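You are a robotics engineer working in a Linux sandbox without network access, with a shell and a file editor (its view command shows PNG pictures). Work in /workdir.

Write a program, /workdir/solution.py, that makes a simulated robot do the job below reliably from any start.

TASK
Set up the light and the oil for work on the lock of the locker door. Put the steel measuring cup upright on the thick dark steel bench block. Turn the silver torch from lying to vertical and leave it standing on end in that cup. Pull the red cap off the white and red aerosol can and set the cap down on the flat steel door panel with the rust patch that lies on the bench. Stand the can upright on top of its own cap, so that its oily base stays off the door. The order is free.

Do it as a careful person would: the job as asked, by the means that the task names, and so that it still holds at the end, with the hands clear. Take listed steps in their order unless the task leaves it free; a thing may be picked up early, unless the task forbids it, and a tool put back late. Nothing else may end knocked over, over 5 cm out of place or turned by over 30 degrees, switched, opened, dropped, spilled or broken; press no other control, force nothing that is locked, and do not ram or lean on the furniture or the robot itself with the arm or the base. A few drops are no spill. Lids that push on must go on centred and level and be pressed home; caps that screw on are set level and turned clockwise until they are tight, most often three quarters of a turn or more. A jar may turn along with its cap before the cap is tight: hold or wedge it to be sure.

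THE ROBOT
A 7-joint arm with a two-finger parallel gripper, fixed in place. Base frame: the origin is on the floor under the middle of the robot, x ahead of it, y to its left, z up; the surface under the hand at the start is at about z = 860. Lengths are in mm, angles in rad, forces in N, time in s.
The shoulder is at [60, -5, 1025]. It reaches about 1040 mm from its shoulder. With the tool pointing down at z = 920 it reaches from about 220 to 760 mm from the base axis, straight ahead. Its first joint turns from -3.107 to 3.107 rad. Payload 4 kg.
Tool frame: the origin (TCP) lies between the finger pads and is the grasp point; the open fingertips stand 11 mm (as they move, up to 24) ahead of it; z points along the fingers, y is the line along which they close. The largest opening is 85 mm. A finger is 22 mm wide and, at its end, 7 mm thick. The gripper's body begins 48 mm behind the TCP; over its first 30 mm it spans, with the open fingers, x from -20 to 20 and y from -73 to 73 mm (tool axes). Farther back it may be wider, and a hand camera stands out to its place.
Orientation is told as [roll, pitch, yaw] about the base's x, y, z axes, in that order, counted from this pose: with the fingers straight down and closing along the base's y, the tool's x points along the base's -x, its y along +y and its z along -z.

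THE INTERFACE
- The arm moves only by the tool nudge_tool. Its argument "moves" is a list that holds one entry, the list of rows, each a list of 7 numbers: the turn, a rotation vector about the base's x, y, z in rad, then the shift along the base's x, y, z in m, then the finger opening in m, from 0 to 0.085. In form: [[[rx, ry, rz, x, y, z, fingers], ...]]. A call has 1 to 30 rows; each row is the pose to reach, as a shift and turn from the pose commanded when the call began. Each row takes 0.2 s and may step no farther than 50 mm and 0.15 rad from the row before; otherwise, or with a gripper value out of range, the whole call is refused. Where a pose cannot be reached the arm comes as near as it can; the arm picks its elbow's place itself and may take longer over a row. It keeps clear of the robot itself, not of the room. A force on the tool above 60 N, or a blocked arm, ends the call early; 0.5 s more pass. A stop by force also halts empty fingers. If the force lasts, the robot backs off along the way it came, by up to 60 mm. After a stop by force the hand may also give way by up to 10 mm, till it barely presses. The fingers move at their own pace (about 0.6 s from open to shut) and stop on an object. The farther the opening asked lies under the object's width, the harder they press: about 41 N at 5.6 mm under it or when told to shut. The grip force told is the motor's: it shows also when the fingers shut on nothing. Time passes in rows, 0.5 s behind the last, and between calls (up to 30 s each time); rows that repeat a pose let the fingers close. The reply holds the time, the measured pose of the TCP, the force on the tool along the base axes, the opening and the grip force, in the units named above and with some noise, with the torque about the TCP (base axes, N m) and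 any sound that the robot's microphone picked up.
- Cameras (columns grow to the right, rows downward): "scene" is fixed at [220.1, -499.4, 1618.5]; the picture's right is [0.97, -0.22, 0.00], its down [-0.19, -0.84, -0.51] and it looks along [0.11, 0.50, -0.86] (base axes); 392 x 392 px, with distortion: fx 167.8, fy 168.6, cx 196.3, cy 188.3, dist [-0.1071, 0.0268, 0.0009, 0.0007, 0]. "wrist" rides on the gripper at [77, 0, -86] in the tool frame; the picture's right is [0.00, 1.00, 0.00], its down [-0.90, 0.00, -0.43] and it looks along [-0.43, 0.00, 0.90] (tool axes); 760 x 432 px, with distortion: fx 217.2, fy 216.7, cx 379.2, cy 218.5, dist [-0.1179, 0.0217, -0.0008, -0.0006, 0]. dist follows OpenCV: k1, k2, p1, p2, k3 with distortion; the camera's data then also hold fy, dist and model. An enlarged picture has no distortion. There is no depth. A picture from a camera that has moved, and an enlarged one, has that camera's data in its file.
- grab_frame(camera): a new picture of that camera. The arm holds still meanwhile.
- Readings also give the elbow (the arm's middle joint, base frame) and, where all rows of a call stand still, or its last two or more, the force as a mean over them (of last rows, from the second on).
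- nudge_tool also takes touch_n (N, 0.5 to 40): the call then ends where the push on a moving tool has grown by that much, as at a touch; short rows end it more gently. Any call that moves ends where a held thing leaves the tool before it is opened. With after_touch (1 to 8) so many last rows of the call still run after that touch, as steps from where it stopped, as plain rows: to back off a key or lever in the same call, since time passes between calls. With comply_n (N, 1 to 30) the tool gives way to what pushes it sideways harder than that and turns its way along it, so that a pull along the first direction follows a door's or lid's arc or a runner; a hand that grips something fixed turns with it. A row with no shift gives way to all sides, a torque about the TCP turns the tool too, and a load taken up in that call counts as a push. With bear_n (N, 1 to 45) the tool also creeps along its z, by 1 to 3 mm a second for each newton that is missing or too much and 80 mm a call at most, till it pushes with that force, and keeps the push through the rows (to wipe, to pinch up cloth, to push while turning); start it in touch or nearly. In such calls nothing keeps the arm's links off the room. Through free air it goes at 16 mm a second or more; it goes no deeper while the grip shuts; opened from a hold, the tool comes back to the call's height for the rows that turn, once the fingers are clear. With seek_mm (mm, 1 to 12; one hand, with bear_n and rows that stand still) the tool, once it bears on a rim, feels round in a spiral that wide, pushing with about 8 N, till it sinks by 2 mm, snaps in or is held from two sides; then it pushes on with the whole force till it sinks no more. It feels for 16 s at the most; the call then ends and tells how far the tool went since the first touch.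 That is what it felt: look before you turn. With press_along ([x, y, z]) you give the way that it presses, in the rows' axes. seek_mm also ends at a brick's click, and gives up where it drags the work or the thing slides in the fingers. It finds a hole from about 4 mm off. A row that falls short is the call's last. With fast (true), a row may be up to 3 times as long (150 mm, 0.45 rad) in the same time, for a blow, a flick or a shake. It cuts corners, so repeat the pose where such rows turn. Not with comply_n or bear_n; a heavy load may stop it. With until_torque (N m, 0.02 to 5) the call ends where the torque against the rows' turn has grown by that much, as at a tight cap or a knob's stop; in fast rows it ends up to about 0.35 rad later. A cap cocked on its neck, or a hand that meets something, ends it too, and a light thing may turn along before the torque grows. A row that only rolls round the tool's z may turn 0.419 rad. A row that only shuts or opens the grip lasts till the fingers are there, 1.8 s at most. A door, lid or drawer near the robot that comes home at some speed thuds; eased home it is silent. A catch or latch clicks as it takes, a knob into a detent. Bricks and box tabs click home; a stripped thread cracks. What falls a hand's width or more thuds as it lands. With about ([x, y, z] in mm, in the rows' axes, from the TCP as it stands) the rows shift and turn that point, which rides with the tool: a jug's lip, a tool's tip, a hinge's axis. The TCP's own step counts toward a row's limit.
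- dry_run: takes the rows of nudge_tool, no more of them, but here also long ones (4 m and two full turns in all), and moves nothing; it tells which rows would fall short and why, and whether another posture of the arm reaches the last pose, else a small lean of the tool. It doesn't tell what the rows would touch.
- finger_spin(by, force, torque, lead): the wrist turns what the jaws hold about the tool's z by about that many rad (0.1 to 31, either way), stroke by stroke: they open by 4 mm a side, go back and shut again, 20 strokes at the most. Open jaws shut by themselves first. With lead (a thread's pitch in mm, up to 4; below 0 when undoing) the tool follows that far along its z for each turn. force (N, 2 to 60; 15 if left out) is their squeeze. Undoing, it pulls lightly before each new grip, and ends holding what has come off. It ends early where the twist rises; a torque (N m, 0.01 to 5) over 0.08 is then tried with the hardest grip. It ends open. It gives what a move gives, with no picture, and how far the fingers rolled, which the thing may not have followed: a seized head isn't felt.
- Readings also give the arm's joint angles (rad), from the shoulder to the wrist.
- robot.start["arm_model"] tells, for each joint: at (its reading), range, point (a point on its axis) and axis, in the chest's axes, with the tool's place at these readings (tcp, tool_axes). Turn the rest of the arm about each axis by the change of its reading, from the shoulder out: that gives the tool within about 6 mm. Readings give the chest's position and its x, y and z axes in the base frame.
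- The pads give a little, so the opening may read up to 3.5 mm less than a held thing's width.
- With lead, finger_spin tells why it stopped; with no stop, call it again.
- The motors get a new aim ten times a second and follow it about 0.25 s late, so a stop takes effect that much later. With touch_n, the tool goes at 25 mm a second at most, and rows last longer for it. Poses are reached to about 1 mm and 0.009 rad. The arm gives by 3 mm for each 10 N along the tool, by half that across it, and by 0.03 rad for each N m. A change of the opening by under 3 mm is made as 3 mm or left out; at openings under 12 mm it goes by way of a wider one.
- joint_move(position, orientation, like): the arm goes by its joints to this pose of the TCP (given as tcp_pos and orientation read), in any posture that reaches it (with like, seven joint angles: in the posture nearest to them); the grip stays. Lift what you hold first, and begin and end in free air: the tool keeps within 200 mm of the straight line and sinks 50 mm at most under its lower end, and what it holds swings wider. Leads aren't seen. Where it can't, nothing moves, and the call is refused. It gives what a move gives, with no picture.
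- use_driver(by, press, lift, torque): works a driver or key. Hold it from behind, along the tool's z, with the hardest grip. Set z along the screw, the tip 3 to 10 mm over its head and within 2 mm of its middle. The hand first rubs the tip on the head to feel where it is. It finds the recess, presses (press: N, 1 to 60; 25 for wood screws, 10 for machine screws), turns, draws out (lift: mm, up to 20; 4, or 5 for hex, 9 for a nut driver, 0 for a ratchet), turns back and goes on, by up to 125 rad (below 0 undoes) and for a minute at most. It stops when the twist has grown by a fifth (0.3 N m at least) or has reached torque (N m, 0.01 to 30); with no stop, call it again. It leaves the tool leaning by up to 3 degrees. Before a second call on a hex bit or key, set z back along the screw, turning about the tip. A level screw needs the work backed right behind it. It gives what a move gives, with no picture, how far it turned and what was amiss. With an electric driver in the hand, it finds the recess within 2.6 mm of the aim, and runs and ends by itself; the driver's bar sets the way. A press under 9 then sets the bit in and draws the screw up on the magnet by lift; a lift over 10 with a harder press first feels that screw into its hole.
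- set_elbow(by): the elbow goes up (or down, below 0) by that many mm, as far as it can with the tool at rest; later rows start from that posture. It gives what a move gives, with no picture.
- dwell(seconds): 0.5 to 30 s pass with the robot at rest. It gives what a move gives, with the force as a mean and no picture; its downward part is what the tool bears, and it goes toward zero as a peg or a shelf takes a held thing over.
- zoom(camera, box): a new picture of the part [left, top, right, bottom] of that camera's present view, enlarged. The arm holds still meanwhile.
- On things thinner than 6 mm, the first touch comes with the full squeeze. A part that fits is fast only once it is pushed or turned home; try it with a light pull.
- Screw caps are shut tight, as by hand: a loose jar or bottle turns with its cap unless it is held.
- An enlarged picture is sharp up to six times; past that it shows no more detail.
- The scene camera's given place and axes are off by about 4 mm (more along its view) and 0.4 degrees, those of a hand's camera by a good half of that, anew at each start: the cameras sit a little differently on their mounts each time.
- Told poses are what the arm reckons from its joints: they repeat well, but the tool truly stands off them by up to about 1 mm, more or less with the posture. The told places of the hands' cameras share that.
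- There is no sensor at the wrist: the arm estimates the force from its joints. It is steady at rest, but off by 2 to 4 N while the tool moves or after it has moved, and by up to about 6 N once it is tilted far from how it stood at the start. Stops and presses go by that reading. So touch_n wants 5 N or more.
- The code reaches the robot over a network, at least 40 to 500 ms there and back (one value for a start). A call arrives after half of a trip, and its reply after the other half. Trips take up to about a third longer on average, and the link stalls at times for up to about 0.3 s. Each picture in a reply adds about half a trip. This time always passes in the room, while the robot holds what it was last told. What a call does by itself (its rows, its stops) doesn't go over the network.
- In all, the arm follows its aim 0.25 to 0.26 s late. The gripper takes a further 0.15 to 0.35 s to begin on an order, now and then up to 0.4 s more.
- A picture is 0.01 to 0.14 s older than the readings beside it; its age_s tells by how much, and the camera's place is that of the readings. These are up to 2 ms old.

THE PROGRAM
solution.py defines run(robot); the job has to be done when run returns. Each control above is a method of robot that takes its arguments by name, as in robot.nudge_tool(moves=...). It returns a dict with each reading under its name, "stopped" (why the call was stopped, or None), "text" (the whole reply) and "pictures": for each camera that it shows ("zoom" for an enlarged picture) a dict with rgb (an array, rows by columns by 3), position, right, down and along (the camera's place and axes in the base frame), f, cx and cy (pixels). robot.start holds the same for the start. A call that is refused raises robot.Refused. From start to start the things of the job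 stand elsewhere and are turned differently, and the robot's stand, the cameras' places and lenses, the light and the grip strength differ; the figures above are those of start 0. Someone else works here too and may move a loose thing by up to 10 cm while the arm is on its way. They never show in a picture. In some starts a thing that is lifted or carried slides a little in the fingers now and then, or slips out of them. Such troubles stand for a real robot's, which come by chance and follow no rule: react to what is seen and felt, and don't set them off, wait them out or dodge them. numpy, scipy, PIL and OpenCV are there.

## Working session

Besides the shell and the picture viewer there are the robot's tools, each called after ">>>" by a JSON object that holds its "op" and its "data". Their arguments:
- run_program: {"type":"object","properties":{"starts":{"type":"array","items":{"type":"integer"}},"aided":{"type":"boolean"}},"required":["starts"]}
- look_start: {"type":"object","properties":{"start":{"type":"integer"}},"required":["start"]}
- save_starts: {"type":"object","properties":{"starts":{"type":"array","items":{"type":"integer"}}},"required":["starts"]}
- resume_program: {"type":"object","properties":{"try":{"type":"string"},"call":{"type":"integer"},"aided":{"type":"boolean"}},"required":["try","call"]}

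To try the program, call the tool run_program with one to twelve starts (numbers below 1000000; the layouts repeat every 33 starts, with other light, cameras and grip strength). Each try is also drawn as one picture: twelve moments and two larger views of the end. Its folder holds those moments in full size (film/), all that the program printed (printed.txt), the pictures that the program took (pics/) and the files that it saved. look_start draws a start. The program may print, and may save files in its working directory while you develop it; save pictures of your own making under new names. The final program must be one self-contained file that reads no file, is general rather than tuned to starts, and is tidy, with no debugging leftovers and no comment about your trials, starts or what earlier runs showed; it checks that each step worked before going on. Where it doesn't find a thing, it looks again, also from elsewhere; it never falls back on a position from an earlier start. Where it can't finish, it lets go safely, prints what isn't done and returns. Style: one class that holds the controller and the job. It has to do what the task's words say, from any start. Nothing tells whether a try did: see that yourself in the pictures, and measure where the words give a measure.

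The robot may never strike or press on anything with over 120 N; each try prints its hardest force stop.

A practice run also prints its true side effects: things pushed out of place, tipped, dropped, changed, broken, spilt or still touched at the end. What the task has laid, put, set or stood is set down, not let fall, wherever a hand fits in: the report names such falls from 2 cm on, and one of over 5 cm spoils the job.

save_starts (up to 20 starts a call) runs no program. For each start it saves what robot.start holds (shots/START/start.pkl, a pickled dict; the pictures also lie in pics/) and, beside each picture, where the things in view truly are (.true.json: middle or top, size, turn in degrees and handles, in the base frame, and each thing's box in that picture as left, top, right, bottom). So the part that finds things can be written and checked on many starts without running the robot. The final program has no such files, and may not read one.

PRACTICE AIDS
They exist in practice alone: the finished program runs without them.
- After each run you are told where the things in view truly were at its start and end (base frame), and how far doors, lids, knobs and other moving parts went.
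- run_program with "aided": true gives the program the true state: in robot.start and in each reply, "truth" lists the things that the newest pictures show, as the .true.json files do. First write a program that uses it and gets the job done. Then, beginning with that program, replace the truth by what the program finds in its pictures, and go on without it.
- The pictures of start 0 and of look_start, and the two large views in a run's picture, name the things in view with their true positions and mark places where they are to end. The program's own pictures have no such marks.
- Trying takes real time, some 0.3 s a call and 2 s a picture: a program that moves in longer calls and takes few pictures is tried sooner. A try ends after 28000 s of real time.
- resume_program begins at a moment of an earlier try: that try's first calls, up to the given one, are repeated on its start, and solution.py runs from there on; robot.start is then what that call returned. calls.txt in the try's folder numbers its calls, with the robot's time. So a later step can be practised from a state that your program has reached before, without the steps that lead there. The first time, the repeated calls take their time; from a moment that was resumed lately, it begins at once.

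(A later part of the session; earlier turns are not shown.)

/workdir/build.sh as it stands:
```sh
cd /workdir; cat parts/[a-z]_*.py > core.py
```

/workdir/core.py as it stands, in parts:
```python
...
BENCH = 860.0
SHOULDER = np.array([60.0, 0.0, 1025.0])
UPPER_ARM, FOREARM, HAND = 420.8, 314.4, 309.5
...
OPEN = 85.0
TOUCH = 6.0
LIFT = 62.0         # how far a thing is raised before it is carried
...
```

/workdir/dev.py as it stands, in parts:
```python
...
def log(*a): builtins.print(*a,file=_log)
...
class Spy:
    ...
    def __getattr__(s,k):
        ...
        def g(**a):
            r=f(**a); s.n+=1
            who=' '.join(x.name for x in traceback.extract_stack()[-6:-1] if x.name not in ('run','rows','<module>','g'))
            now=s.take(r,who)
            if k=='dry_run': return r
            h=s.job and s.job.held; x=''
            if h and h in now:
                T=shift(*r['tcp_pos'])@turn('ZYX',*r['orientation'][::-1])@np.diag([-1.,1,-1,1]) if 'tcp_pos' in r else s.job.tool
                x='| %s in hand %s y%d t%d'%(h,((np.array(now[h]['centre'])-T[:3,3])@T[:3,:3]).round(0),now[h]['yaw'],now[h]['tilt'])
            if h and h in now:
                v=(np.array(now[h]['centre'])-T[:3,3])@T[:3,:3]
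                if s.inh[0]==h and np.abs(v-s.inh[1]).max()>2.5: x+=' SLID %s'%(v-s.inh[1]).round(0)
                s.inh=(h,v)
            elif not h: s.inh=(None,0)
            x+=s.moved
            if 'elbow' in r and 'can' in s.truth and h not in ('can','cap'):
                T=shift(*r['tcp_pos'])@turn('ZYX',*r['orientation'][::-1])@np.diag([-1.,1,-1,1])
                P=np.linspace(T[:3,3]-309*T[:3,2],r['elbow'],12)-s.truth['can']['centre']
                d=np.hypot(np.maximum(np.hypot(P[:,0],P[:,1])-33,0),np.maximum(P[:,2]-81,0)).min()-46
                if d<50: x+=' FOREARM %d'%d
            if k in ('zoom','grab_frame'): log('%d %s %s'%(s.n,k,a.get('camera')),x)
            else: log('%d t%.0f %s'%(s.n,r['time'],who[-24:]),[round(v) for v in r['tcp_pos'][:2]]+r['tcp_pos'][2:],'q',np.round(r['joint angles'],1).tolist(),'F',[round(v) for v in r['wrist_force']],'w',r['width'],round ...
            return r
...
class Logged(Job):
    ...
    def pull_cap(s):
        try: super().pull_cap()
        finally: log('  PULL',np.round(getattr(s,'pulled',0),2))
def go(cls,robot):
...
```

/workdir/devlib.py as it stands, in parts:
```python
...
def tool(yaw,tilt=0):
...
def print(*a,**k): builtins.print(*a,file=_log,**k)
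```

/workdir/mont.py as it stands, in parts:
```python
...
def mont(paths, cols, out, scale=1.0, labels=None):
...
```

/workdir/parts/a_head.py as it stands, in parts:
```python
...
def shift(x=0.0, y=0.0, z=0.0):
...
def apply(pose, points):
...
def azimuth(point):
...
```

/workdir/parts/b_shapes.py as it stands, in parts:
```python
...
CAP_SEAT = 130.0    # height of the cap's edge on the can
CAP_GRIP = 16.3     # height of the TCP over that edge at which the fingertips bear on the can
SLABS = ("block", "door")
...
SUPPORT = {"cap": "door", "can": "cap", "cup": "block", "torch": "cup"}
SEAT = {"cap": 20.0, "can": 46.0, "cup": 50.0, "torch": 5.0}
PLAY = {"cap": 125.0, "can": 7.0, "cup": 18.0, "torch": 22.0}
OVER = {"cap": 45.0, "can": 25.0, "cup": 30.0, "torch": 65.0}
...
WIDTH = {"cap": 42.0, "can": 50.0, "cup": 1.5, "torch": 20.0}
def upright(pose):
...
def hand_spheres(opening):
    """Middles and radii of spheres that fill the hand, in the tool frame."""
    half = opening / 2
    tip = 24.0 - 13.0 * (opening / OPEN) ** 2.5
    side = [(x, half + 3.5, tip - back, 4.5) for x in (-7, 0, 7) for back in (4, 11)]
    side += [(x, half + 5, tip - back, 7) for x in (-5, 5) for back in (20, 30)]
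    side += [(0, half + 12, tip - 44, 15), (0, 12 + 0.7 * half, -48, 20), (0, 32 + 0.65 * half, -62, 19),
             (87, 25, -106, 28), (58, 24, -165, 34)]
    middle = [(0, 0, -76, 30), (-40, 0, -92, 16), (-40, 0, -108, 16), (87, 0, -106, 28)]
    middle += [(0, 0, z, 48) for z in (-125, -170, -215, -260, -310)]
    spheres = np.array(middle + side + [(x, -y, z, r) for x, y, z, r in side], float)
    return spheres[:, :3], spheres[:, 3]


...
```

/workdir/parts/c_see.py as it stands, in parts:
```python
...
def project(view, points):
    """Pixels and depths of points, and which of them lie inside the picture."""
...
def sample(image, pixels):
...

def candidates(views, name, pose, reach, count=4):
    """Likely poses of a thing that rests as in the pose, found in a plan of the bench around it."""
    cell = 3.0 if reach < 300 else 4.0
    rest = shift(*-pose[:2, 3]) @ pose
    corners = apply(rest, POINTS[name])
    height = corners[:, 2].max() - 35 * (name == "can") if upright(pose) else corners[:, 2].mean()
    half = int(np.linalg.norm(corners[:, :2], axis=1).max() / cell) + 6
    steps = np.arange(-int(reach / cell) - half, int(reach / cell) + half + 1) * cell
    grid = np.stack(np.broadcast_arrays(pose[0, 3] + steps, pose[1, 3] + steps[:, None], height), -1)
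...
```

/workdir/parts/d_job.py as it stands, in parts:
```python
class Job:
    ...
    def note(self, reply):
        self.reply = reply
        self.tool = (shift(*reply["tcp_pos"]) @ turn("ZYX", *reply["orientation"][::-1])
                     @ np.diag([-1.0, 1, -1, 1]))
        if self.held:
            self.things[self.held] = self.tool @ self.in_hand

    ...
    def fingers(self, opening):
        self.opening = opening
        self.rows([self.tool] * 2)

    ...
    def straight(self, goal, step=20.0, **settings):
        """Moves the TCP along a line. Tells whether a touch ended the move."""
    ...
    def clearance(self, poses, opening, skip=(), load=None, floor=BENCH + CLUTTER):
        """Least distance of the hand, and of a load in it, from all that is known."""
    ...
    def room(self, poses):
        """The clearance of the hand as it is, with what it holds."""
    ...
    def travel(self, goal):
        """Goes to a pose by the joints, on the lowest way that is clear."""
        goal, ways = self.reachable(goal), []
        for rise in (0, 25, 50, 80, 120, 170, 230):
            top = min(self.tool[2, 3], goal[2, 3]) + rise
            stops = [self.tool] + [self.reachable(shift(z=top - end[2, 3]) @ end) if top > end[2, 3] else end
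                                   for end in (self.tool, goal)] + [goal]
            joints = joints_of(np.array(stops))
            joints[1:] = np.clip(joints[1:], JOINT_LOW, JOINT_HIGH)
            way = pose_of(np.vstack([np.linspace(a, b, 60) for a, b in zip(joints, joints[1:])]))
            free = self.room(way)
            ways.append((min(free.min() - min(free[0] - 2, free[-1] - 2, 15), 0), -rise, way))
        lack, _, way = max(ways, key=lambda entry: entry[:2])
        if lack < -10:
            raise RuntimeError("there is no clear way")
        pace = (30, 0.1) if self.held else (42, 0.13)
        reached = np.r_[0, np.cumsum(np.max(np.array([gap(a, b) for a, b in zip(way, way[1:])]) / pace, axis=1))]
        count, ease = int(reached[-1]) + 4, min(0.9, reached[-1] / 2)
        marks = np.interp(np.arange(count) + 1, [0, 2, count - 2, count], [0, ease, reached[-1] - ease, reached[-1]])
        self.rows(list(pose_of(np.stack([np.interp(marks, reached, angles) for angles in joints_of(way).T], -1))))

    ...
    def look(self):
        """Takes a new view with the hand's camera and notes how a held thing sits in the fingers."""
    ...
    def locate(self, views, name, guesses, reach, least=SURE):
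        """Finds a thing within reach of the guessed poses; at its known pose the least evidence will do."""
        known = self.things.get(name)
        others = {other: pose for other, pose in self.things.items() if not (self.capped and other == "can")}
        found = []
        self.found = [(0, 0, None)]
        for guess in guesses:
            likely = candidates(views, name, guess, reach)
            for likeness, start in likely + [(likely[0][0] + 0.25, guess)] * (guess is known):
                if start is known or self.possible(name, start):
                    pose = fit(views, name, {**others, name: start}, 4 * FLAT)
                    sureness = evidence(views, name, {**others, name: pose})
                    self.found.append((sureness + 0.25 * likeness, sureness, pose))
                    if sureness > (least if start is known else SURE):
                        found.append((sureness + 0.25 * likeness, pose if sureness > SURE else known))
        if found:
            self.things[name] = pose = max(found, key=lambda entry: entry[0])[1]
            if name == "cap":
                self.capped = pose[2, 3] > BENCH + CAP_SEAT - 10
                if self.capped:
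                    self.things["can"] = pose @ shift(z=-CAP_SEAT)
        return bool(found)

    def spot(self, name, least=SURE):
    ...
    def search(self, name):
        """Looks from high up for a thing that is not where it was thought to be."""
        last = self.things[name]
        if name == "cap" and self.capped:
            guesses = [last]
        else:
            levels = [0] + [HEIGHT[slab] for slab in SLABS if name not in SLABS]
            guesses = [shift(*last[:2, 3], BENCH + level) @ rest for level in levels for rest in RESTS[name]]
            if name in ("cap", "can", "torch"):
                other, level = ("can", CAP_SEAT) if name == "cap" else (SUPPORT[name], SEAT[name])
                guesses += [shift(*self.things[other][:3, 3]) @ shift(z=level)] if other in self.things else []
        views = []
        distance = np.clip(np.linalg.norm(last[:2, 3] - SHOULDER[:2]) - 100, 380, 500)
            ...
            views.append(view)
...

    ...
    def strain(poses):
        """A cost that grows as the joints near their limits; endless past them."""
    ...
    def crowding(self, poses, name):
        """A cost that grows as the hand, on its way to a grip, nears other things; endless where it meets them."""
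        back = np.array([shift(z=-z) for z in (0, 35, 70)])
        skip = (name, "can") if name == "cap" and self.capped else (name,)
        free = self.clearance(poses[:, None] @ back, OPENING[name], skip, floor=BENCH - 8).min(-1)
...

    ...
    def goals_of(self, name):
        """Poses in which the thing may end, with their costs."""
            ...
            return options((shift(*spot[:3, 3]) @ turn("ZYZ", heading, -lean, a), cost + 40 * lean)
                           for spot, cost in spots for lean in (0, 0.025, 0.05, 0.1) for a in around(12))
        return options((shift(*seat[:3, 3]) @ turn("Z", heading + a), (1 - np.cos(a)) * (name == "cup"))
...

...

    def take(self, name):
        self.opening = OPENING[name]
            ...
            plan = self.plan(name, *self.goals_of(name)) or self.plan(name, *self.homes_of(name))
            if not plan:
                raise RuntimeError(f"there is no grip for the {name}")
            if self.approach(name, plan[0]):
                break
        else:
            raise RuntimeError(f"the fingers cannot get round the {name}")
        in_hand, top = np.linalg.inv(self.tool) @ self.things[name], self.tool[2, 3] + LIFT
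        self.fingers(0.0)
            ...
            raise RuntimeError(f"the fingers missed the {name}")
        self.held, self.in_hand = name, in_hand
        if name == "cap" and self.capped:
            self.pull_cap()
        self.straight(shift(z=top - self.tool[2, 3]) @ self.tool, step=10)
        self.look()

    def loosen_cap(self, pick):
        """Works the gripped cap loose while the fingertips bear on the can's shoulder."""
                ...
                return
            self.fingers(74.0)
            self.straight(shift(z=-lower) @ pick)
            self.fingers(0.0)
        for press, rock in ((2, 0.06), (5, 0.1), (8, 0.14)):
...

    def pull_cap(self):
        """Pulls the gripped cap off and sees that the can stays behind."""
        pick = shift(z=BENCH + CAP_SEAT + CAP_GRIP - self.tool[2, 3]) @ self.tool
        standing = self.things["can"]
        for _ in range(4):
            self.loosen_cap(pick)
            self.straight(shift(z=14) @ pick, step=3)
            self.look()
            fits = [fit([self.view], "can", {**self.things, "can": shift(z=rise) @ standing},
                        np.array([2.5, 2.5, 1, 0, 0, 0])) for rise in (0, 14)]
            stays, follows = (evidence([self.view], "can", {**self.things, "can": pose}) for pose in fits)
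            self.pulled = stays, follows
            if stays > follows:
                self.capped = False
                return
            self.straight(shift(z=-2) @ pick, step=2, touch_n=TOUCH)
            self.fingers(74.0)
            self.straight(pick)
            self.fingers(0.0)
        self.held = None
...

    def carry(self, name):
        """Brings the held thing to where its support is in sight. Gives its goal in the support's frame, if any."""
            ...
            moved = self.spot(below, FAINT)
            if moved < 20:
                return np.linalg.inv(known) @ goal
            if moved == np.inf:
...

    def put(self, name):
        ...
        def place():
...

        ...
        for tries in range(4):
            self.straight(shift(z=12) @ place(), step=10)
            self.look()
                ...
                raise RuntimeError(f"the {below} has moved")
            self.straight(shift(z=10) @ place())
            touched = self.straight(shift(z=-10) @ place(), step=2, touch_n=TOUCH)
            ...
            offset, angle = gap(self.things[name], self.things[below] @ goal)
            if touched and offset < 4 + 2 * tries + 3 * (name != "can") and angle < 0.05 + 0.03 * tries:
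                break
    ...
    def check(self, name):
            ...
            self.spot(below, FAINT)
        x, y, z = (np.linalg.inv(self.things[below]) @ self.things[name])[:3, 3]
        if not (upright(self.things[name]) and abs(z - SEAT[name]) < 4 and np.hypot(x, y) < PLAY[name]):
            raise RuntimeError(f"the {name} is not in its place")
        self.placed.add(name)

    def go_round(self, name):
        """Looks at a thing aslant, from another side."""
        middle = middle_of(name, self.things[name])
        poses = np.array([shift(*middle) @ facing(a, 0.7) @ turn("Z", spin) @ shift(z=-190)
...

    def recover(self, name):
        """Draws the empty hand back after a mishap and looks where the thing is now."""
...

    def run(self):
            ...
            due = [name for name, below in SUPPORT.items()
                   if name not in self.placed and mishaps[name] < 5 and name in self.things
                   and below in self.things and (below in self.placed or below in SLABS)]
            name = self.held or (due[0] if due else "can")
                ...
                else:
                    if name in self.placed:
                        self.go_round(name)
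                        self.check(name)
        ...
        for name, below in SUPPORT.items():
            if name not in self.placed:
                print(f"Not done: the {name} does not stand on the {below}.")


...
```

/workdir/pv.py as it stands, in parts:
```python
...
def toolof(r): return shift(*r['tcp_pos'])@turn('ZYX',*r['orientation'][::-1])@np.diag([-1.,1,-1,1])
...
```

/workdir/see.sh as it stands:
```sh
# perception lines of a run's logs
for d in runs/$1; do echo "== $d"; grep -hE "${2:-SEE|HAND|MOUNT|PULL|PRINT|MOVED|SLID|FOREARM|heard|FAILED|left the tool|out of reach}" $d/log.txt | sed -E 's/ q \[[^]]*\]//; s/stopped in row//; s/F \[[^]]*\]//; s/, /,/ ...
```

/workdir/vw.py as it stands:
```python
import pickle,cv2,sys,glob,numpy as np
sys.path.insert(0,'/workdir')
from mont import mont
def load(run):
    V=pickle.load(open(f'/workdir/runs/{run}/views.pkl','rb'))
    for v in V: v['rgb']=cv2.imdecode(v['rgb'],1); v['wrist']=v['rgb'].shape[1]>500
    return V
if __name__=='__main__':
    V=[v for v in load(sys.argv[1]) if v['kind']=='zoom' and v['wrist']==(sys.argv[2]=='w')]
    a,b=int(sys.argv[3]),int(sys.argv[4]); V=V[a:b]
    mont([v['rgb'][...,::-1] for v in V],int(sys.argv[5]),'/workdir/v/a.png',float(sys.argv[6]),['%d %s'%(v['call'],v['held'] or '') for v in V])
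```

```bash
cd /workdir && sh see.sh '019_start*' | sed 's/put.carry.go_to_see/see/; s/take.approach/appr/; s/err //'
```

```text
== runs/019_start3
SEE first 1.01 [-1. 17.]
SEE survey cap 0.98 m1.17 [-0.4,1.5,0.0] 0 
SEE survey door 1.00 m0.59 [-1.7,0.8,0.0] 0 
SEE survey block 0.92 m0.97 [-1.7,-0.3,0.0] -0 
SEE survey cup 0.74 m0.31 [-2.0,0.4,0.0] 0 
MOUNT [ 0.2  1.  -1. ] cap [-0.1,1.3,0.0] 0 door err [-0.7,1.7,0.0] 0 block err [-1.8,0.9,0.0] 0 cup err [-1.4,0.0,0.0] 0
SEE survey torch 0.56 m0.20 [2.9,0.6,-0.0] 1 
SEE appr cap 0.90 m1.13 [0.4,0.8,0.0] 0 
SEE appr cap 0.89 m1.11 [0.1,0.4,0.0] 0 
SEE appr cap 0.76 m0.91 [0.2,0.8,0.0] 0 
22 t48 l_cap loosen_cap fingers [439,224,1006.8]  w 65.2 29  | cap in hand [-0.  1. -7.] y25 t0 heard: pop
HAND take.pull_cap.pull_cap cap 0.85 [0.1,0.8,2.3] 0
PULL [0.29 0.25]
HAND take cap 0.84 [-0.1,0.8,2.3] 1
PRINT While moving the cap: the cap needs a new grip
PRINT While looking for the cap: 0.0853 is not a number from 0 to 0.085
SEE appr cap 0.88 m1.18 [-0.3,-0.1,-1.0] 0 
SEE appr cap 0.83 m1.07 [-0.6,-0.5,-1.0] 0 
SEE appr cap 0.66 m0.81 [0.0,-0.2,-1.0] 0 
42 t77 _cap loosen_cap straight [437,223,1005.1]  w 74.3 0  | cap in hand [ 1.  1. -9.] y27 t0 SLID [  1.   0. -11.]
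59 t98 _cap pull_cap loosen_cap [439,224,997.8]  w 72.0 27  | cap in hand [ -0.  -1. -15.] y25 t0 SLID [-1. -0. -6.] heard: snap
66 t108 _cap pull_cap loosen_cap [437,224,995.9]  w 74.3 26  1: the held t | cap in hand [ -0.  -0. -17.] y26 t1 SLID [ 0. -1. -6.]
PULL [0.29 0.25]
PRINT While moving the cap: the cap has left the fingers
67 t110 go recover fingers [437,224,996.4]  w 85.3 0   MOVED can [-3,7,0] dy1 t1 MOVED cap [-3,7,0] dy1 t1
68 t111 go recover straight [443,215,1093.6]  w 85.3 0   MOVED cap [-3,3,0] dy0 t0
SEE recover.search cap 0.57 m0.87 [0.3,3.9,-20.0] 9 WRONG 
SEE appr cap 0.49 m0.64 [-14.5,12.5,-20.0] 9 WRONG 
SEE appr cap 0.45 m0.66 [-16.2,13.4,-20.0] 9 WRONG 
SEE appr cap 0.32 m0.53 [-0.3,1.2,-20.0] 9 WRONG 
SEE appr cap 0.51 m0.18 [-6.9,18.2,-20.0] 9 WRONG 
SEE appr cap 0.43 m0.62 [-7.1,20.9,-20.0] 9 WRONG 
SEE appr cap 0.29 m0.50 [-7.1,20.9,-20.0] 9 WRONG UNSEEN
SEE appr cap 0.48 m0.30 [6.0,-7.9,-20.0] 9 WRONG 
SEE appr cap 0.51 m0.14 [-7.3,19.8,-20.0] 9 WRONG 
SEE appr cap 0.49 m0.82 [-5.5,15.8,-20.0] 9 WRONG 
SEE appr cap 0.43 m0.05 [-6.3,21.6,-20.0] 9 WRONG 
SEE appr cap 0.30 m0.02 [-6.3,21.6,-20.0] 9 WRONG UNSEEN
PRINT While moving the cap: the fingers cannot get round the cap
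PRINT While looking for the cap: 0.0853 is not a number from 0 to 0.085
SEE appr cap 0.47 m0.32 [3.3,-4.0,-20.0] 9 WRONG 
SEE appr cap 0.50 m0.16 [-7.4,19.0,-20.0] 9 WRONG 
SEE appr cap 0.50 m0.31 [5.9,-7.3,-20.0] 9 WRONG 
SEE appr cap 0.50 m0.14 [-7.2,19.6,-20.0] 9 WRONG 
SEE appr cap 0.49 m0.82 [-5.7,15.9,-20.0] 9 WRONG 
SEE appr cap 0.42 m0.62 [-6.1,21.7,-20.0] 9 WRONG 
SEE appr cap 0.33 m0.07 [-6.1,21.7,-20.0] 9 WRONG UNSEEN
PRINT While moving the cap: the fingers cannot get round the cap
PRINT While looking for the cap: 0.0853 is not a number from 0 to 0.085
SEE appr cap 0.47 m0.29 [3.2,-3.5,-20.0] 9 WRONG 
SEE appr cap 0.50 m0.15 [-6.6,18.7,-20.0] 9 WRONG 
SEE appr cap 0.48 m0.30 [6.0,-7.1,-20.0] 9 WRONG 
SEE appr cap 0.51 m0.15 [-7.5,19.7,-20.0] 9 WRONG 
SEE appr cap 0.49 m0.82 [-5.4,15.7,-20.0] 9 WRONG 
SEE appr cap 0.43 m0.62 [-6.2,22.2,-20.0] 9 WRONG 
SEE appr cap 0.31 m0.05 [-6.2,22.2,-20.0] 9 WRONG UNSEEN
PRINT While moving the cap: the fingers cannot get round the cap
PRINT While looking for the cap: 0.0853 is not a number from 0 to 0.085
135 t240 appr travel [588,150,1002.3]  w 34.0 0   MOVED cup [3,-30,0] dy-7 t0 MOVED can [25,60,-48] dy-121 t90 MOVED cap [97,55,-120] dy-121 
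136 zoom wrist  MOVED can [1,12,0] dy0 t90 MOVED cap [1,12,0] dy0 t90
SEE appr cup 0.80 m0.21 [-2.1,-0.2,0.0] 1 
137 t242 appr travel [596,113,1002.4]  w 34.0 0   MOVED can [2,30,0] dy-1 t90 MOVED cap [2,29,0] dy-1 t90
SEE appr cup 0.78 m0.18 [-2.2,-0.8,0.0] 0 
SEE appr cup 0.69 m0.11 [-2.4,-0.8,0.0] 0 
SEE appr cup 0.56 m0.04 [-0.8,-1.4,0.0] -1 
145 t252 go take fingers [596,112,905.3]  w 5.6 27   MOVED cup [-1,-1,-1] dy-1 t3
HAND take cup 0.50 [-1.2,-0.3,4.5] -0
HAND see cup 0.51 [-2.0,1.5,1.9] 1
SEE put.carry block 0.88 m0.66 [-1.5,-0.8,0.0] 0 
HAND put cup 0.53 [-1.2,0.8,3.6] 1
SEE put block 0.85 m0.60 [-1.4,-0.3,0.0] 0 
HAND put cup 0.54 [-1.0,1.9,2.4] 0
SEE put.check cup 0.53 m0.30 [-0.8,2.4,0.0] -1 
SEE put.check block 0.85 m0.59 [-2.0,-0.3,0.0] 0 
SEE appr torch 0.61 m0.40 [0.9,0.2,-0.0] 1 
SEE appr torch 0.61 m0.18 [0.7,0.8,-0.0] 0 
SEE appr torch 0.52 m0.29 [-0.2,1.5,-0.0] 1 
HAND take torch 0.40 [-0.9,-1.8,-5.6] 1
HAND see torch 0.32 [3.8,-0.1,3.8] 1
SEE put.carry cup 0.50 m0.06 [2.7,0.8,0.0] 1 
HAND put torch 0.27 [5.3,-1.3,0.9] 1
SEE put cup 0.34 m0.04 [2.7,0.8,0.0] 1 
HAND put torch 0.27 [5.1,-0.7,-1.5] 1
SEE put.check torch 0.37 m0.50 [-2.0,1.3,1.7] 0 
SEE put.check cup 0.35 m0.04 [2.7,0.8,0.0] 1 
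PRINT Not done: the cap does not stand on the door.
PRINT Not done: the can does not stand on the cap.
== runs/019_start5
SEE first 0.90 [-1. -1.]
SEE survey cap 0.83 m1.01 [-1.4,1.6,0.0] 0 
SEE survey door 0.91 m0.52 [-1.7,0.9,0.0] 0 
SEE survey block 0.92 m0.92 [-1.7,-0.6,0.0] 0 
SEE survey cup 0.72 m0.22 [-2.6,1.0,0.0] 1 
MOUNT [ 1.7 -2.8 -2.5] cap [-0.9,0.8,0.0] 0 door err [-1.3,1.4,0.0] 0 block err [-1.0,-0.3,0.0] 0 cup err [-2.1,-0.1,0.0] 1
SEE survey torch 0.58 m0.17 [9.8,-11.6,-0.0] 1 WRONG 
SEE appr cap 0.92 m1.14 [-0.5,0.6,0.0] 0 
SEE appr cap 0.93 m1.15 [-0.8,0.6,0.0] 0 
SEE appr cap 0.83 m0.96 [-0.9,0.3,0.0] 0 
22 t56 l_cap loosen_cap fingers [415,216,1007.1]  w 65.2 32  | cap in hand [ 1.  0. -7.] y3 t0 heard: pop
HAND take.pull_cap.pull_cap cap 0.88 [-0.5,0.7,0.8] 0
PULL [0.4 0.3]
HAND take cap 0.87 [-0.6,0.2,0.7] 0
HAND see cap 0.75 [-0.1,-0.2,1.4] 0
SEE put.carry door 0.80 m0.31 [-0.8,0.7,0.0] 0 
HAND put cap 0.72 [-0.1,0.9,2.0] 1
SEE put door 0.72 m0.16 [-1.3,1.1,0.0] 0 
HAND put cap 0.62 [-0.7,0.8,8.1] 2 WRONG
HAND put cap 0.59 [0.0,1.0,7.8] -1 WRONG
SEE put door 0.73 m0.15 [-0.9,1.1,0.0] 0 
HAND put cap 0.58 [-0.4,0.8,10.3] -3 WRONG
HAND put cap 0.59 [-0.6,0.6,9.5] -3 WRONG
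SEE put door 0.73 m0.14 [-1.2,0.9,0.0] 0 
HAND put cap 0.59 [-0.3,0.8,9.5] -3 WRONG
HAND put cap 0.59 [-0.3,0.5,9.0] -3 WRONG
SEE put door 0.75 m0.17 [-1.0,0.8,0.0] 0 
HAND put cap 0.58 [-0.4,0.7,11.1] -3 WRONG
PRINT While moving the cap: the cap does not come to stand on the door
57 t110 put_back release fingers [415,216,1008.3]  w 85.2 0   MOVED cap [-1,0,-1] dy0 t0
PRINT While moving the cap: the cap needs a new grip
PRINT While looking for the cap: 0.0852 is not a number from 0 to 0.085
SEE appr cap 0.91 m1.21 [-1.1,-0.5,-1.0] 0 
SEE appr cap 0.90 m1.11 [-1.2,-0.4,-1.0] 0 
SEE appr cap 0.72 m0.92 [-1.4,-0.3,-1.0] 0 
70 t131 _cap loosen_cap straight [414,216,1005.4]  w 74.4 0  | cap in hand [ 1.  1. -9.] y-5 t0 SLID [  0.   0. -11.]
76 t142 _cap loosen_cap straight [415,216,1004.0]  w 74.0 0  | cap in hand [  0.   0. -10.] y-5 t0 SLID [-0.  0. -3.]
82 t151 _cap pull_cap loosen_cap [414,217,1004.6]  w 65.5 33  | cap in hand [  1.   0. -10.] y-4 t1 MOVED can [1,-3,0] dy0 t1
87 t157 _cap pull_cap loosen_cap [416,215,1003.9]  w 65.5 33  | cap in hand [  0.  -0. -10.] y-4 t4 heard: snap
88 t158 _cap pull_cap loosen_cap [412,220,1002.2]  w 65.5 32  | cap in hand [  0.  -0. -11.] y-4 t1 MOVED can [-2,3,-1] dy0 t0
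90 t161 _cap pull_cap loosen_cap [414,218,1002.7]  w 67.2 32  | cap in hand [  0.  -0. -11.] y-4 t3 MOVED can [2,-3,0] dy0 t0 heard: pop
91 t163 ll_cap pull_cap straight [414,209,1004.7]  w 67.2 32  | cap in hand [  1.   0. -11.] y-5 t1 MOVED can [0,-7,1] dy1 t2
HAND take.pull_cap.pull_cap cap 0.69 [-0.6,-0.2,-2.8] 5
PULL [0.36 0.19]
93 t167 go take straight [415,209,1079.6]  w 67.2 32  | cap in hand [  0.  -0. -11.] y-5 t1 MOVED can [0,0,75] dy0 t2
HAND take cap 0.82 [0.2,0.4,1.0] 2
95 t170 put put_back travel [415,216,1061.9]  w 66.8 32  | cap in hand [  0.   0. -11.] y-5 t2 MOVED can [1,10,-18] dy0 t4
96 t175 put put_back straight [416,217,1005.6]  w 66.8 30  22: the force | cap in hand [ -0.   1. -11.] y-4 t2 MOVED can [1,0,-56] dy0 t4
97 t177 put_back release fingers [415,216,1005.7]  w 85.2 0   MOVED can [-2,4,-2] dy1 t0 MOVED cap [-2,8,-3] dy-6 t0
PRINT While moving the cap: the cap needs a new grip
PRINT While looking for the cap: 0.0852 is not a number from 0 to 0.085
SEE appr cap 0.92 m1.23 [-0.4,0.4,-1.0] 0 
SEE appr cap 0.88 m1.11 [-1.0,-0.2,-1.0] 0 
SEE appr cap 0.72 m0.93 [-0.8,-0.1,-1.0] 0 
110 t197 _cap loosen_cap straight [413,224,1005.9]  w 74.8 0  | cap in hand [ 1.  1. -8.] y-10 t0 SLID [ -0.  -0. -10.]
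122 t216 _cap pull_cap loosen_cap [413,225,1005.4]  w 66.0 34  | cap in hand [ 2. -0. -8.] y-10 t2 heard: snap
129 t225 _cap pull_cap loosen_cap [410,229,1003.4]  w 66.5 30  | cap in hand [  2.  -0. -11.] y-10 t2 MOVED can [-2,3,1] dy0 t2
130 t227 _cap pull_cap loosen_cap [412,225,999.9]  w 69.1 31  1: the held t | cap in hand [  1.   0. -13.] y-10 t1 SLID [-0.  1. -3.] MOVED can [1,-3,
PULL [0.36 0.19]
PRINT While moving the cap: the cap has left the fingers
SEE recover.search cap 0.68 m0.99 [0.8,-1.9,-15.9] 5 WRONG 
SEE appr cap 0.56 m0.92 [-3.4,6.7,-15.9] 5 WRONG 
SEE appr cap 0.55 m0.82 [-11.0,9.1,-15.9] 5 WRONG 
SEE appr cap 0.40 m0.11 [-4.5,16.9,-15.9] 5 WRONG 
SEE appr cap 0.55 m0.40 [4.7,-12.2,-15.9] 5 WRONG 
SEE appr cap 0.66 m1.01 [8.5,-8.5,-15.9] 5 WRONG 
SEE appr cap 0.53 m0.83 [11.4,-12.1,-15.9] 5 WRONG 
SEE appr cap 0.32 m0.25 [11.4,-12.1,-15.9] 5 WRONG UNSEEN
SEE appr cap 0.57 m0.38 [-6.8,9.0,-15.9] 5 WRONG 
SEE appr cap 0.64 m0.96 [9.2,-10.5,-15.9] 5 WRONG 
PRINT While moving the cap: the fingers cannot get round the cap
PRINT While looking for the cap: 0.0852 is not a number from 0 to 0.085
161 t298 appr travel [519,182,1009.6]  w 36.4 0  23: the held   MOVED cup [-1,-4,0] dy0 t0 MOVED can [40,20,-29] dy-97 t76 MOVED cap [103,-9,
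PRINT While moving the cup: the arm  23: the held thing left the tool; the commanded pose is now the measured one
162 t300 go recover fingers [519,182,1009.7]  w 37.6 0   MOVED cup [0,-4,0] dy-2 t0 MOVED can [-19,-8,-19] dy162 t90 MOVED cap [-13,-2,-37] dy-8 t90
SEE recover.search cup 0.76 m0.22 [-0.6,0.6,0.0] 0 
SEE appr cup 0.81 m0.25 [-1.4,-0.0,0.0] 1 
SEE appr cup 0.76 m0.42 [-1.6,-0.4,0.0] 0 
SEE appr cup 0.63 m0.45 [-0.2,-0.4,0.0] -1 
178 t335 go take fingers [531,163,905.2]  w 5.5 31   MOVED cup [-2,0,0] dy-2 t3
HAND take cup 0.55 [0.2,-1.1,5.0] 1
HAND see cup 0.55 [-1.0,0.8,2.9] 1
SEE put.carry block 0.78 m0.34 [-0.5,-0.6,0.0] 0 
HAND put cup 0.54 [-1.0,1.6,2.5] 1
SEE put block 0.75 m0.36 [-0.3,-0.1,0.0] 0 
HAND put cup 0.54 [-1.1,1.5,1.4] 0
SEE put.check cup 0.56 m0.26 [0.2,2.0,0.0] 1 
SEE put.check block 0.80 m0.59 [-1.0,-0.6,0.0] 0 
SEE appr torch 0.62 m0.12 [-1.1,0.2,-0.0] 0 
SEE appr torch 0.68 m0.37 [-0.4,0.6,-0.0] 0 
SEE appr torch 0.68 m0.36 [-0.7,-0.1,-0.0] 0 
HAND take torch 0.58 [-0.9,-0.1,-0.2] 1
206 t401 t carry go_to_see travel [225,612,1066.6]  w 29.2 33  | torch in hand [-3. -0.  5.] y149 t87 FOREARM 10
HAND see torch 0.32 [-1.0,-0.1,-0.0] 2
SEE put.carry cup 0.48 m0.40 [-0.1,1.2,0.0] 1 
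208 t405 go put travel [182,490,1066.6]  w 29.2 33  | torch in hand [-3. -1.  5.] y149 t86 FOREARM 26
HAND put torch 0.37 [3.5,-1.2,-0.8] 1
210 t407 go put straight [177,492,1066.9]  w 29.2 33  | torch in hand [-3. -1.  5.] y153 t87 FOREARM 17
211 t409 go put straight [177,491,1013.5]  w 29.2 33  | torch in hand [-3. -1.  5.] y143 t88 FOREARM -26
HAND put torch 0.34 [3.9,-2.0,-0.7] 1
213 t411 go put straight [176,492,1012.0]  w 29.2 32  | torch in hand [-3. -1.  5.] y140 t87 FOREARM -24
214 t414 go put straight [176,492,999.8]  w 29.2 34  10: the force | torch in hand [-3. -1.  5.] y142 t87 FOREARM -34
HAND put torch 0.36 [4.5,-2.2,-0.5] 0
216 t417 put release fingers [176,492,999.8]  w 58.3 0   FOREARM -34
217 t420 put release straight [271,458,996.7]  w 58.3 0   FOREARM 11
SEE put.check torch 0.31 m0.43 [4.7,-2.0,1.7] 0 
SEE put.check cup 0.46 m0.07 [0.2,1.8,0.0] -0 
PRINT Not done: the cap does not stand on the door.
PRINT Not done: the can does not stand on the cap.
```

```bash
cd /workdir && cat > tv.py <<'E'
from pv import *
ims=[];lab=[]
for run,calls in (('019_start3',None),('019_start5',None),('017_start3',None)):
    V=[v for v in load(run) if v['wrist'] and v['kind']=='zoom']
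    I=[i for i,v in enumerate(V) if 'pull_cap' in v['tag']]
    for i in I:
      for v in V[i-1:i+2]:
        ims.append(cv2.resize((255*(v['rgb'][130:330,280:480,::-1]/255.)**0.7).astype('u1'),None,fx=2,fy=2,interpolation=cv2.INTER_CUBIC)); lab.append('%s %d z%.0f can%d'%(run[-1],v['call'],v['reading']['tcp_pos'][2],v['truth']['can']['centre'][2]-941))
mont(ims,6,'/workdir/v/a.png',0.75,lab)
E
python tv.py; grep -h "fingers" runs/019_start*/log.txt | sed -E 's/ q \[[^]]*\]//' | grep -E "^(1[5-9]|2[0-2]) " | cut -c1-110
```

```text
19 t44 go take fingers [439, 224, 1006.7] F [0, 0, 0] w 65.2 28  
20 t45 l_cap loosen_cap fingers [439, 224, 1006.7] F [0, -1, -1] w 74.3 0  | cap in hand [-1.  0. -6.] y25 t0
22 t48 l_cap loosen_cap fingers [439, 224, 1006.8] F [0, -1, 2] w 65.2 29  | cap in hand [-0.  1. -7.] y25 t0 
19 t51 go take fingers [415, 216, 1006.7] F [-1, -2, 0] w 65.2 32  
20 t52 l_cap loosen_cap fingers [415, 216, 1006.7] F [-1, -2, 0] w 74.4 0  | cap in hand [ 1.  1. -6.] y3 t0
22 t56 l_cap loosen_cap fingers [415, 216, 1007.1] F [-2, -3, 4] w 65.2 32  | cap in hand [ 1.  0. -7.] y3 t0 
```

View /workdir/v/a.png

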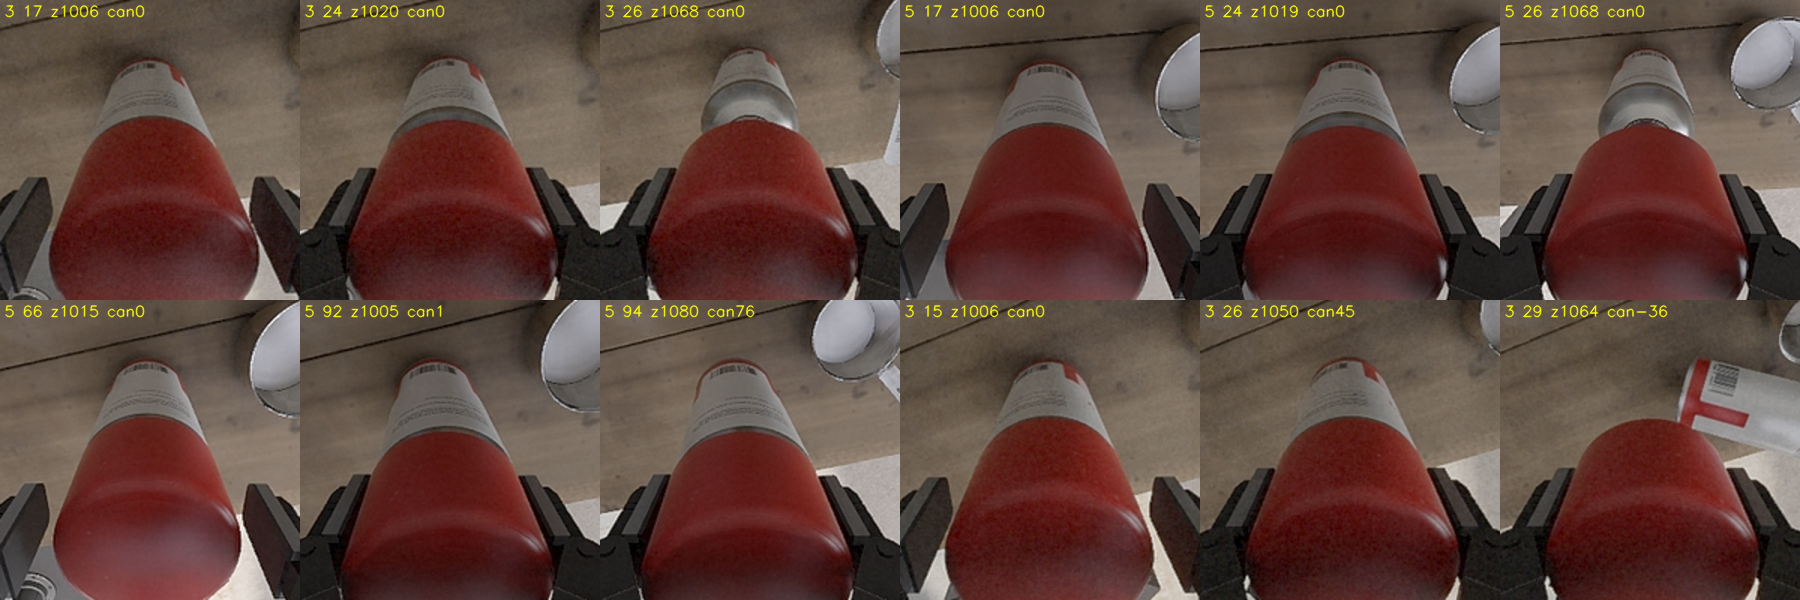

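```bash
cd /workdir && cat > t1.py <<'E'
from pv import *
V=[v for v in load('019_start3') if v['wrist'] and v['kind']=='zoom']
v=[v for v in V if v['call']==26][0]
j=Job.__new__(Job); j.things=v['things']; j.capped=False; j.held='cap'; j.tool=toolof(v['reading']); j.in_hand=np.linalg.inv(j.tool)@j.things['cap']
door=j.things['door']; behind = door[:3, 1] * np.sign((door[:3, 3] - SHOULDER) @ door[:3, 1]); left = np.cross([0, 0, 1], behind)
j.walls = [(door[:3, 3] + TO_CABINET * left, -left), (door[:3, 3] + TO_LOCKER * behind, -behind)]
g,c=j.goals_of('cap'); P=g@np.linalg.inv(j.in_hand); s=j.strain(P); cr=j.crowding(P,'cap')
print(np.isfinite(s).mean(),np.isfinite(cr).mean(),j.in_hand.round(3))
print(j.clearance(P[np.isfinite(s)],85,('cap',),floor=852).max())
E
python t1.py
```

```text
0.6011904761904762 0.0 [[ 4.7900e-01  8.7800e-01  9.0000e-03  4.0900e-01]
 [ 8.7800e-01 -4.7900e-01 -0.0000e+00 -2.5700e-01]
 [ 4.0000e-03  8.0000e-03 -1.0000e+00  1.4241e+01]
 [ 0.0000e+00  0.0000e+00  0.0000e+00  1.0000e+00]]
2.674217055667782
```

```bash
cd /workdir && cat > ed.py <<'E'
class Ed:
    def __init__(s,f): s.f='/workdir/'+f; s.t=open(s.f).read()
    def rep(s,a,b):
        assert a in s.t,a
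        s.t=s.t.replace(a,b,1); return s
    def cut(s,a,b,new):
        i=s.t.index(a); j=s.t.index(b,i+1) if b else len(s.t); s.t=s.t[:i]+new+s.t[j:]; return s
    def __enter__(s): return s
    def __exit__(s,e,*a):
        if not e: open(s.f,'w').write(s.t)
E
python - <<'E'
from ed import Ed
with Ed('parts/c_see.py') as e:
    e.rep('def candidates(','''def can_stayed(before, after, can, lift):
    """Whether the can's side looks more as if it stood still between two views than as if it was lifted."""
    side = azimuth(before["pose"][:3, 3] - can[:3, 3] + SHOULDER) + np.linspace(-0.8, 0.8, 25)
    points = can[:3, 3] + np.array([[(32 * np.cos(a), 32 * np.sin(a), z) for a in side] for z in range(20, 122, 2)])
    first, stayed, lifted = (np.log(sample(view["colour"], project(view, spots)[0])[..., 0] + 12)
                             for view, spots in ((before, points), (after, points), (after, apply(lift, points))))
    can_stayed.last = np.std(stayed - first), np.std(lifted - first)
    return np.std(stayed - first) < np.std(lifted - first)


def candidates(''')
with Ed('parts/b_shapes.py') as e:
    e.rep('SLABS =','CAP_TRIES = (-0.2, -0.7, -1.1, -1.5, 4, 0.4, -0.5, -1.0, -1.9, 4, -2.3, -2.8, 4)   # offsets from that height\nSLABS =')
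with Ed('parts/d_job.py') as e:
    e.rep('self.opening = opening\n        self.rows','self.opening = min(opening, OPEN)\n        self.rows')
    e.rep('''            free = self.room(way)
            ways.append((min(free.min() - min(free[0] - 2, free[-1] - 2, 15), 0), -rise, way))
''','''            free = self.room(way)
            wanted = [free[end] - 2 + 0.15 * np.linalg.norm(way[:, :3, 3] - way[end, :3, 3], axis=1) for end in (0, -1)]
            ways.append((min(np.min(free - np.minimum(np.minimum(*wanted), 18)), 0), -rise, way))
''')
    e.rep('''        if self.held:
            spread =''','''        if self.held not in (None, "cap"):
            spread =''')
    e.rep('''            guesses = [last]
''','''            guesses = [shift(*last[:2, 3], BENCH + CAP_SEAT)]
''')
    e.rep('''skip = (name, "can") if name == "cap" and self.capped else (name,)''','''skip = (name, "door", self.capped and "can") if name == "cap" else (name,)''')
    e.rep('(0, 0.025, 0.05, 0.1)','(0, 0.025, 0.05, 0.1, 0.2)')
    e.cut('    def loosen_cap','    def carry','''    def pull_cap(self):
        """Pries the cap off: as the fingers shut on it, their tips push the can's shoulder away."""
        pick = shift(z=BENCH + CAP_SEAT + CAP_GRIP - self.tool[2, 3]) @ self.tool
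        for offset in CAP_TRIES:
            self.fingers(74.0)
            self.straight(shift(z=offset) @ pick)
            self.grip("cap")
            if offset > 1 or "pop" in self.reply["text"]:
                before, start = self.look(), self.tool
                self.straight(shift(z=16) @ start, step=3)
                if can_stayed(before, self.look(), self.things["can"], self.tool @ np.linalg.inv(start)):
                    self.capped = False
                    return
                self.straight(shift(z=-1) @ start, step=2, touch_n=TOUCH)
            self.held = None
            self.things["cap"] = self.things["can"] @ shift(z=CAP_SEAT)
        raise RuntimeError("the cap does not come off")

''')
    e.cut('        in_hand, top =','        self.straight(shift(z=top','''        top = self.tool[2, 3] + LIFT
        if name == "cap" and self.capped:
            self.pull_cap()
        else:
            self.grip(name)
''')
    e.rep('''    def take(self, name):''','''    def grip(self, name):
        in_hand = np.linalg.inv(self.tool) @ self.things[name]
        self.fingers(0.0)
        if self.reply["width"] < WIDTH[name]:
            raise RuntimeError(f"the fingers missed the {name}")
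        self.held, self.in_hand = name, in_hand

    def take(self, name):''')
    e.rep('''            self.fingers(74.0)
            self.straight(shift(z=offset) @ pick)
            self.grip("cap")''','''            self.straight(shift(z=offset) @ pick)
            self.grip("cap")''')
    e.rep('''CAP_SEAT)
        raise RuntimeError("the cap does''','''CAP_SEAT)
            self.fingers(74.0)
        raise RuntimeError("the cap does''')
    e.rep('''            if not plan:
                return None
            grip, goal = plan''','''            if not plan or not self.done(below):
                return None
            grip, goal = plan''')
    e.rep('''            if moved < 20:
                return''','''            if moved < 20 and self.done(below):
                return''')
    e.rep('self.straight(shift(z=12) @ place(), step=10)','self.straight(shift(z=OVER[name] / 2) @ place(), step=10)')
    e.rep('self.straight(shift(z=10) @ place())','self.straight(shift(z=OVER[name] / 2 - 2) @ place())')
    e.rep('offset < 4 + 2 * tries + 3 * (name != "can") and angle < 0.05 + 0.03 * tries','offset < min(0.6 * PLAY[name], 15) + 2 * tries and angle < 0.05 + 0.03 * tries')
    e.rep('''        x, y, z = (np.linalg.inv(self.things[below]) @ self.things[name])[:3, 3]
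        if not (upright(self.things[name]) and abs(z - SEAT[name]) < 4 and np.hypot(x, y) < PLAY[name]):
            raise RuntimeError(f"the {name} is not in its place")
        self.placed.add(name)
''','''        self.placed.add(name)
        if not self.done(name):
            self.placed.discard(name)
            raise RuntimeError(f"the {name} is not in its place")
''')
    e.rep('''    def recover(self''','''    def done(self, name):
        """Whether a thing was set down in its place and, as last seen, still stands there."""
        if name in SLABS:
            return name in self.things
        if name not in self.placed:
            return False
        x, y, z = (np.linalg.inv(self.things[SUPPORT[name]]) @ self.things[name])[:3, 3]
        return upright(self.things[name]) and abs(z - SEAT[name]) < 4 and np.hypot(x, y) < PLAY[name]

    def recover(self''')
    e.rep('''                   if name not in self.placed and mishaps[name] < 5 and name in self.things
                   and below in self.things and (below in self.placed or below in SLABS)]''','''                   if name in self.things and self.done(below) and not self.done(name) and mishaps[name] < 5]''')
    e.rep('''                    if name in self.placed:
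''','''                    if self.done(name):
''')
    e.rep('''            if name not in self.placed:
                print''','''            if not self.done(name):
                print''')
    e.rep('''        self.held, self.in_hand = name, in_hand
''','''        self.held, self.in_hand = name, in_hand
        self.placed.discard(name)
''')
with Ed('parts/b_shapes.py') as e:
    e.rep('(0, 0, z, 48) for z in (-125, -170, -215, -260, -310)]','(0, 0, z, 48) for z in (-125, -170, -215, -260)] + [(0, 0, -310, 58)]')
with Ed('dev.py') as e:
    e.rep("np.round(getattr(s,'pulled',0),2)","np.round(getattr(core.can_stayed,'last',0),3)")
    e.rep("if 'elbow' in r and 'can' in s.truth and","if 'elbow' in r and 'can' in s.truth and s.truth['can']['tilt']<20 and")
E
sh build.sh; python fake.py 1 2>&1 | tail -1 | cut -c1-100
cat > sm.py <<'E'
# one compact summary for each try of a run
import sys,glob,re,numpy as np
for d in sorted(glob.glob('runs/%s_start*'%sys.argv[1]),key=lambda d:int(d.split('start')[1])):
    L=open(d+'/log.txt').read().split('\n'); out=[]; low={}; closes=0
    for l in L:
        l=re.sub(r' q \[[^]]*\]| F \[[^]]*\]|stopped in row','',l).replace(', ',',').strip()
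        m=re.match(r'SEE (\S+) (\w+) ([\d.]+) m([-\d.]+)',l)
        if m:
            k=m[2]; low[k]=min(low.get(k,(9,'')),(float(m[3]),m[1].split('.')[-1][:4]))
        if 'pull_cap grip fingers' in l:
            closes+=1
            if 'pop' in l: out.append('pop%d@%s'%(closes,re.search(r',([\d.]+)\]',l)[1]))
        if l.startswith('PULL'): out.append(l)
        if re.search('WRONG|UNSEEN|PRINT|FAILED|Error|FOREARM|left the tool|out of reach|snap|thud',l): out.append('\n   '+l[:150])
        elif 'MOVED' in l and (not re.search(r'(grip|release) fingers',l) or max(map(abs,eval(re.search(r'MOVED \w+ (\[.*?\])',l)[1])))>5): out.append('\n   '+re.sub(r'\[.*?\] +w.*?MOVED','MOVED',l,1)[:130])
        elif 'SLID' in l: out.append('slid'+l[l.index('|')+1:][:4])
    print(d[5:],' '.join('%s%.2f%s'%(k,*v) for k,v in low.items()),*out[:int(sys.argv[2]) if sys.argv[2:] else 16])
E
```

```text
AttributeError: 'Fake' object has no attribute 'zoom'
```

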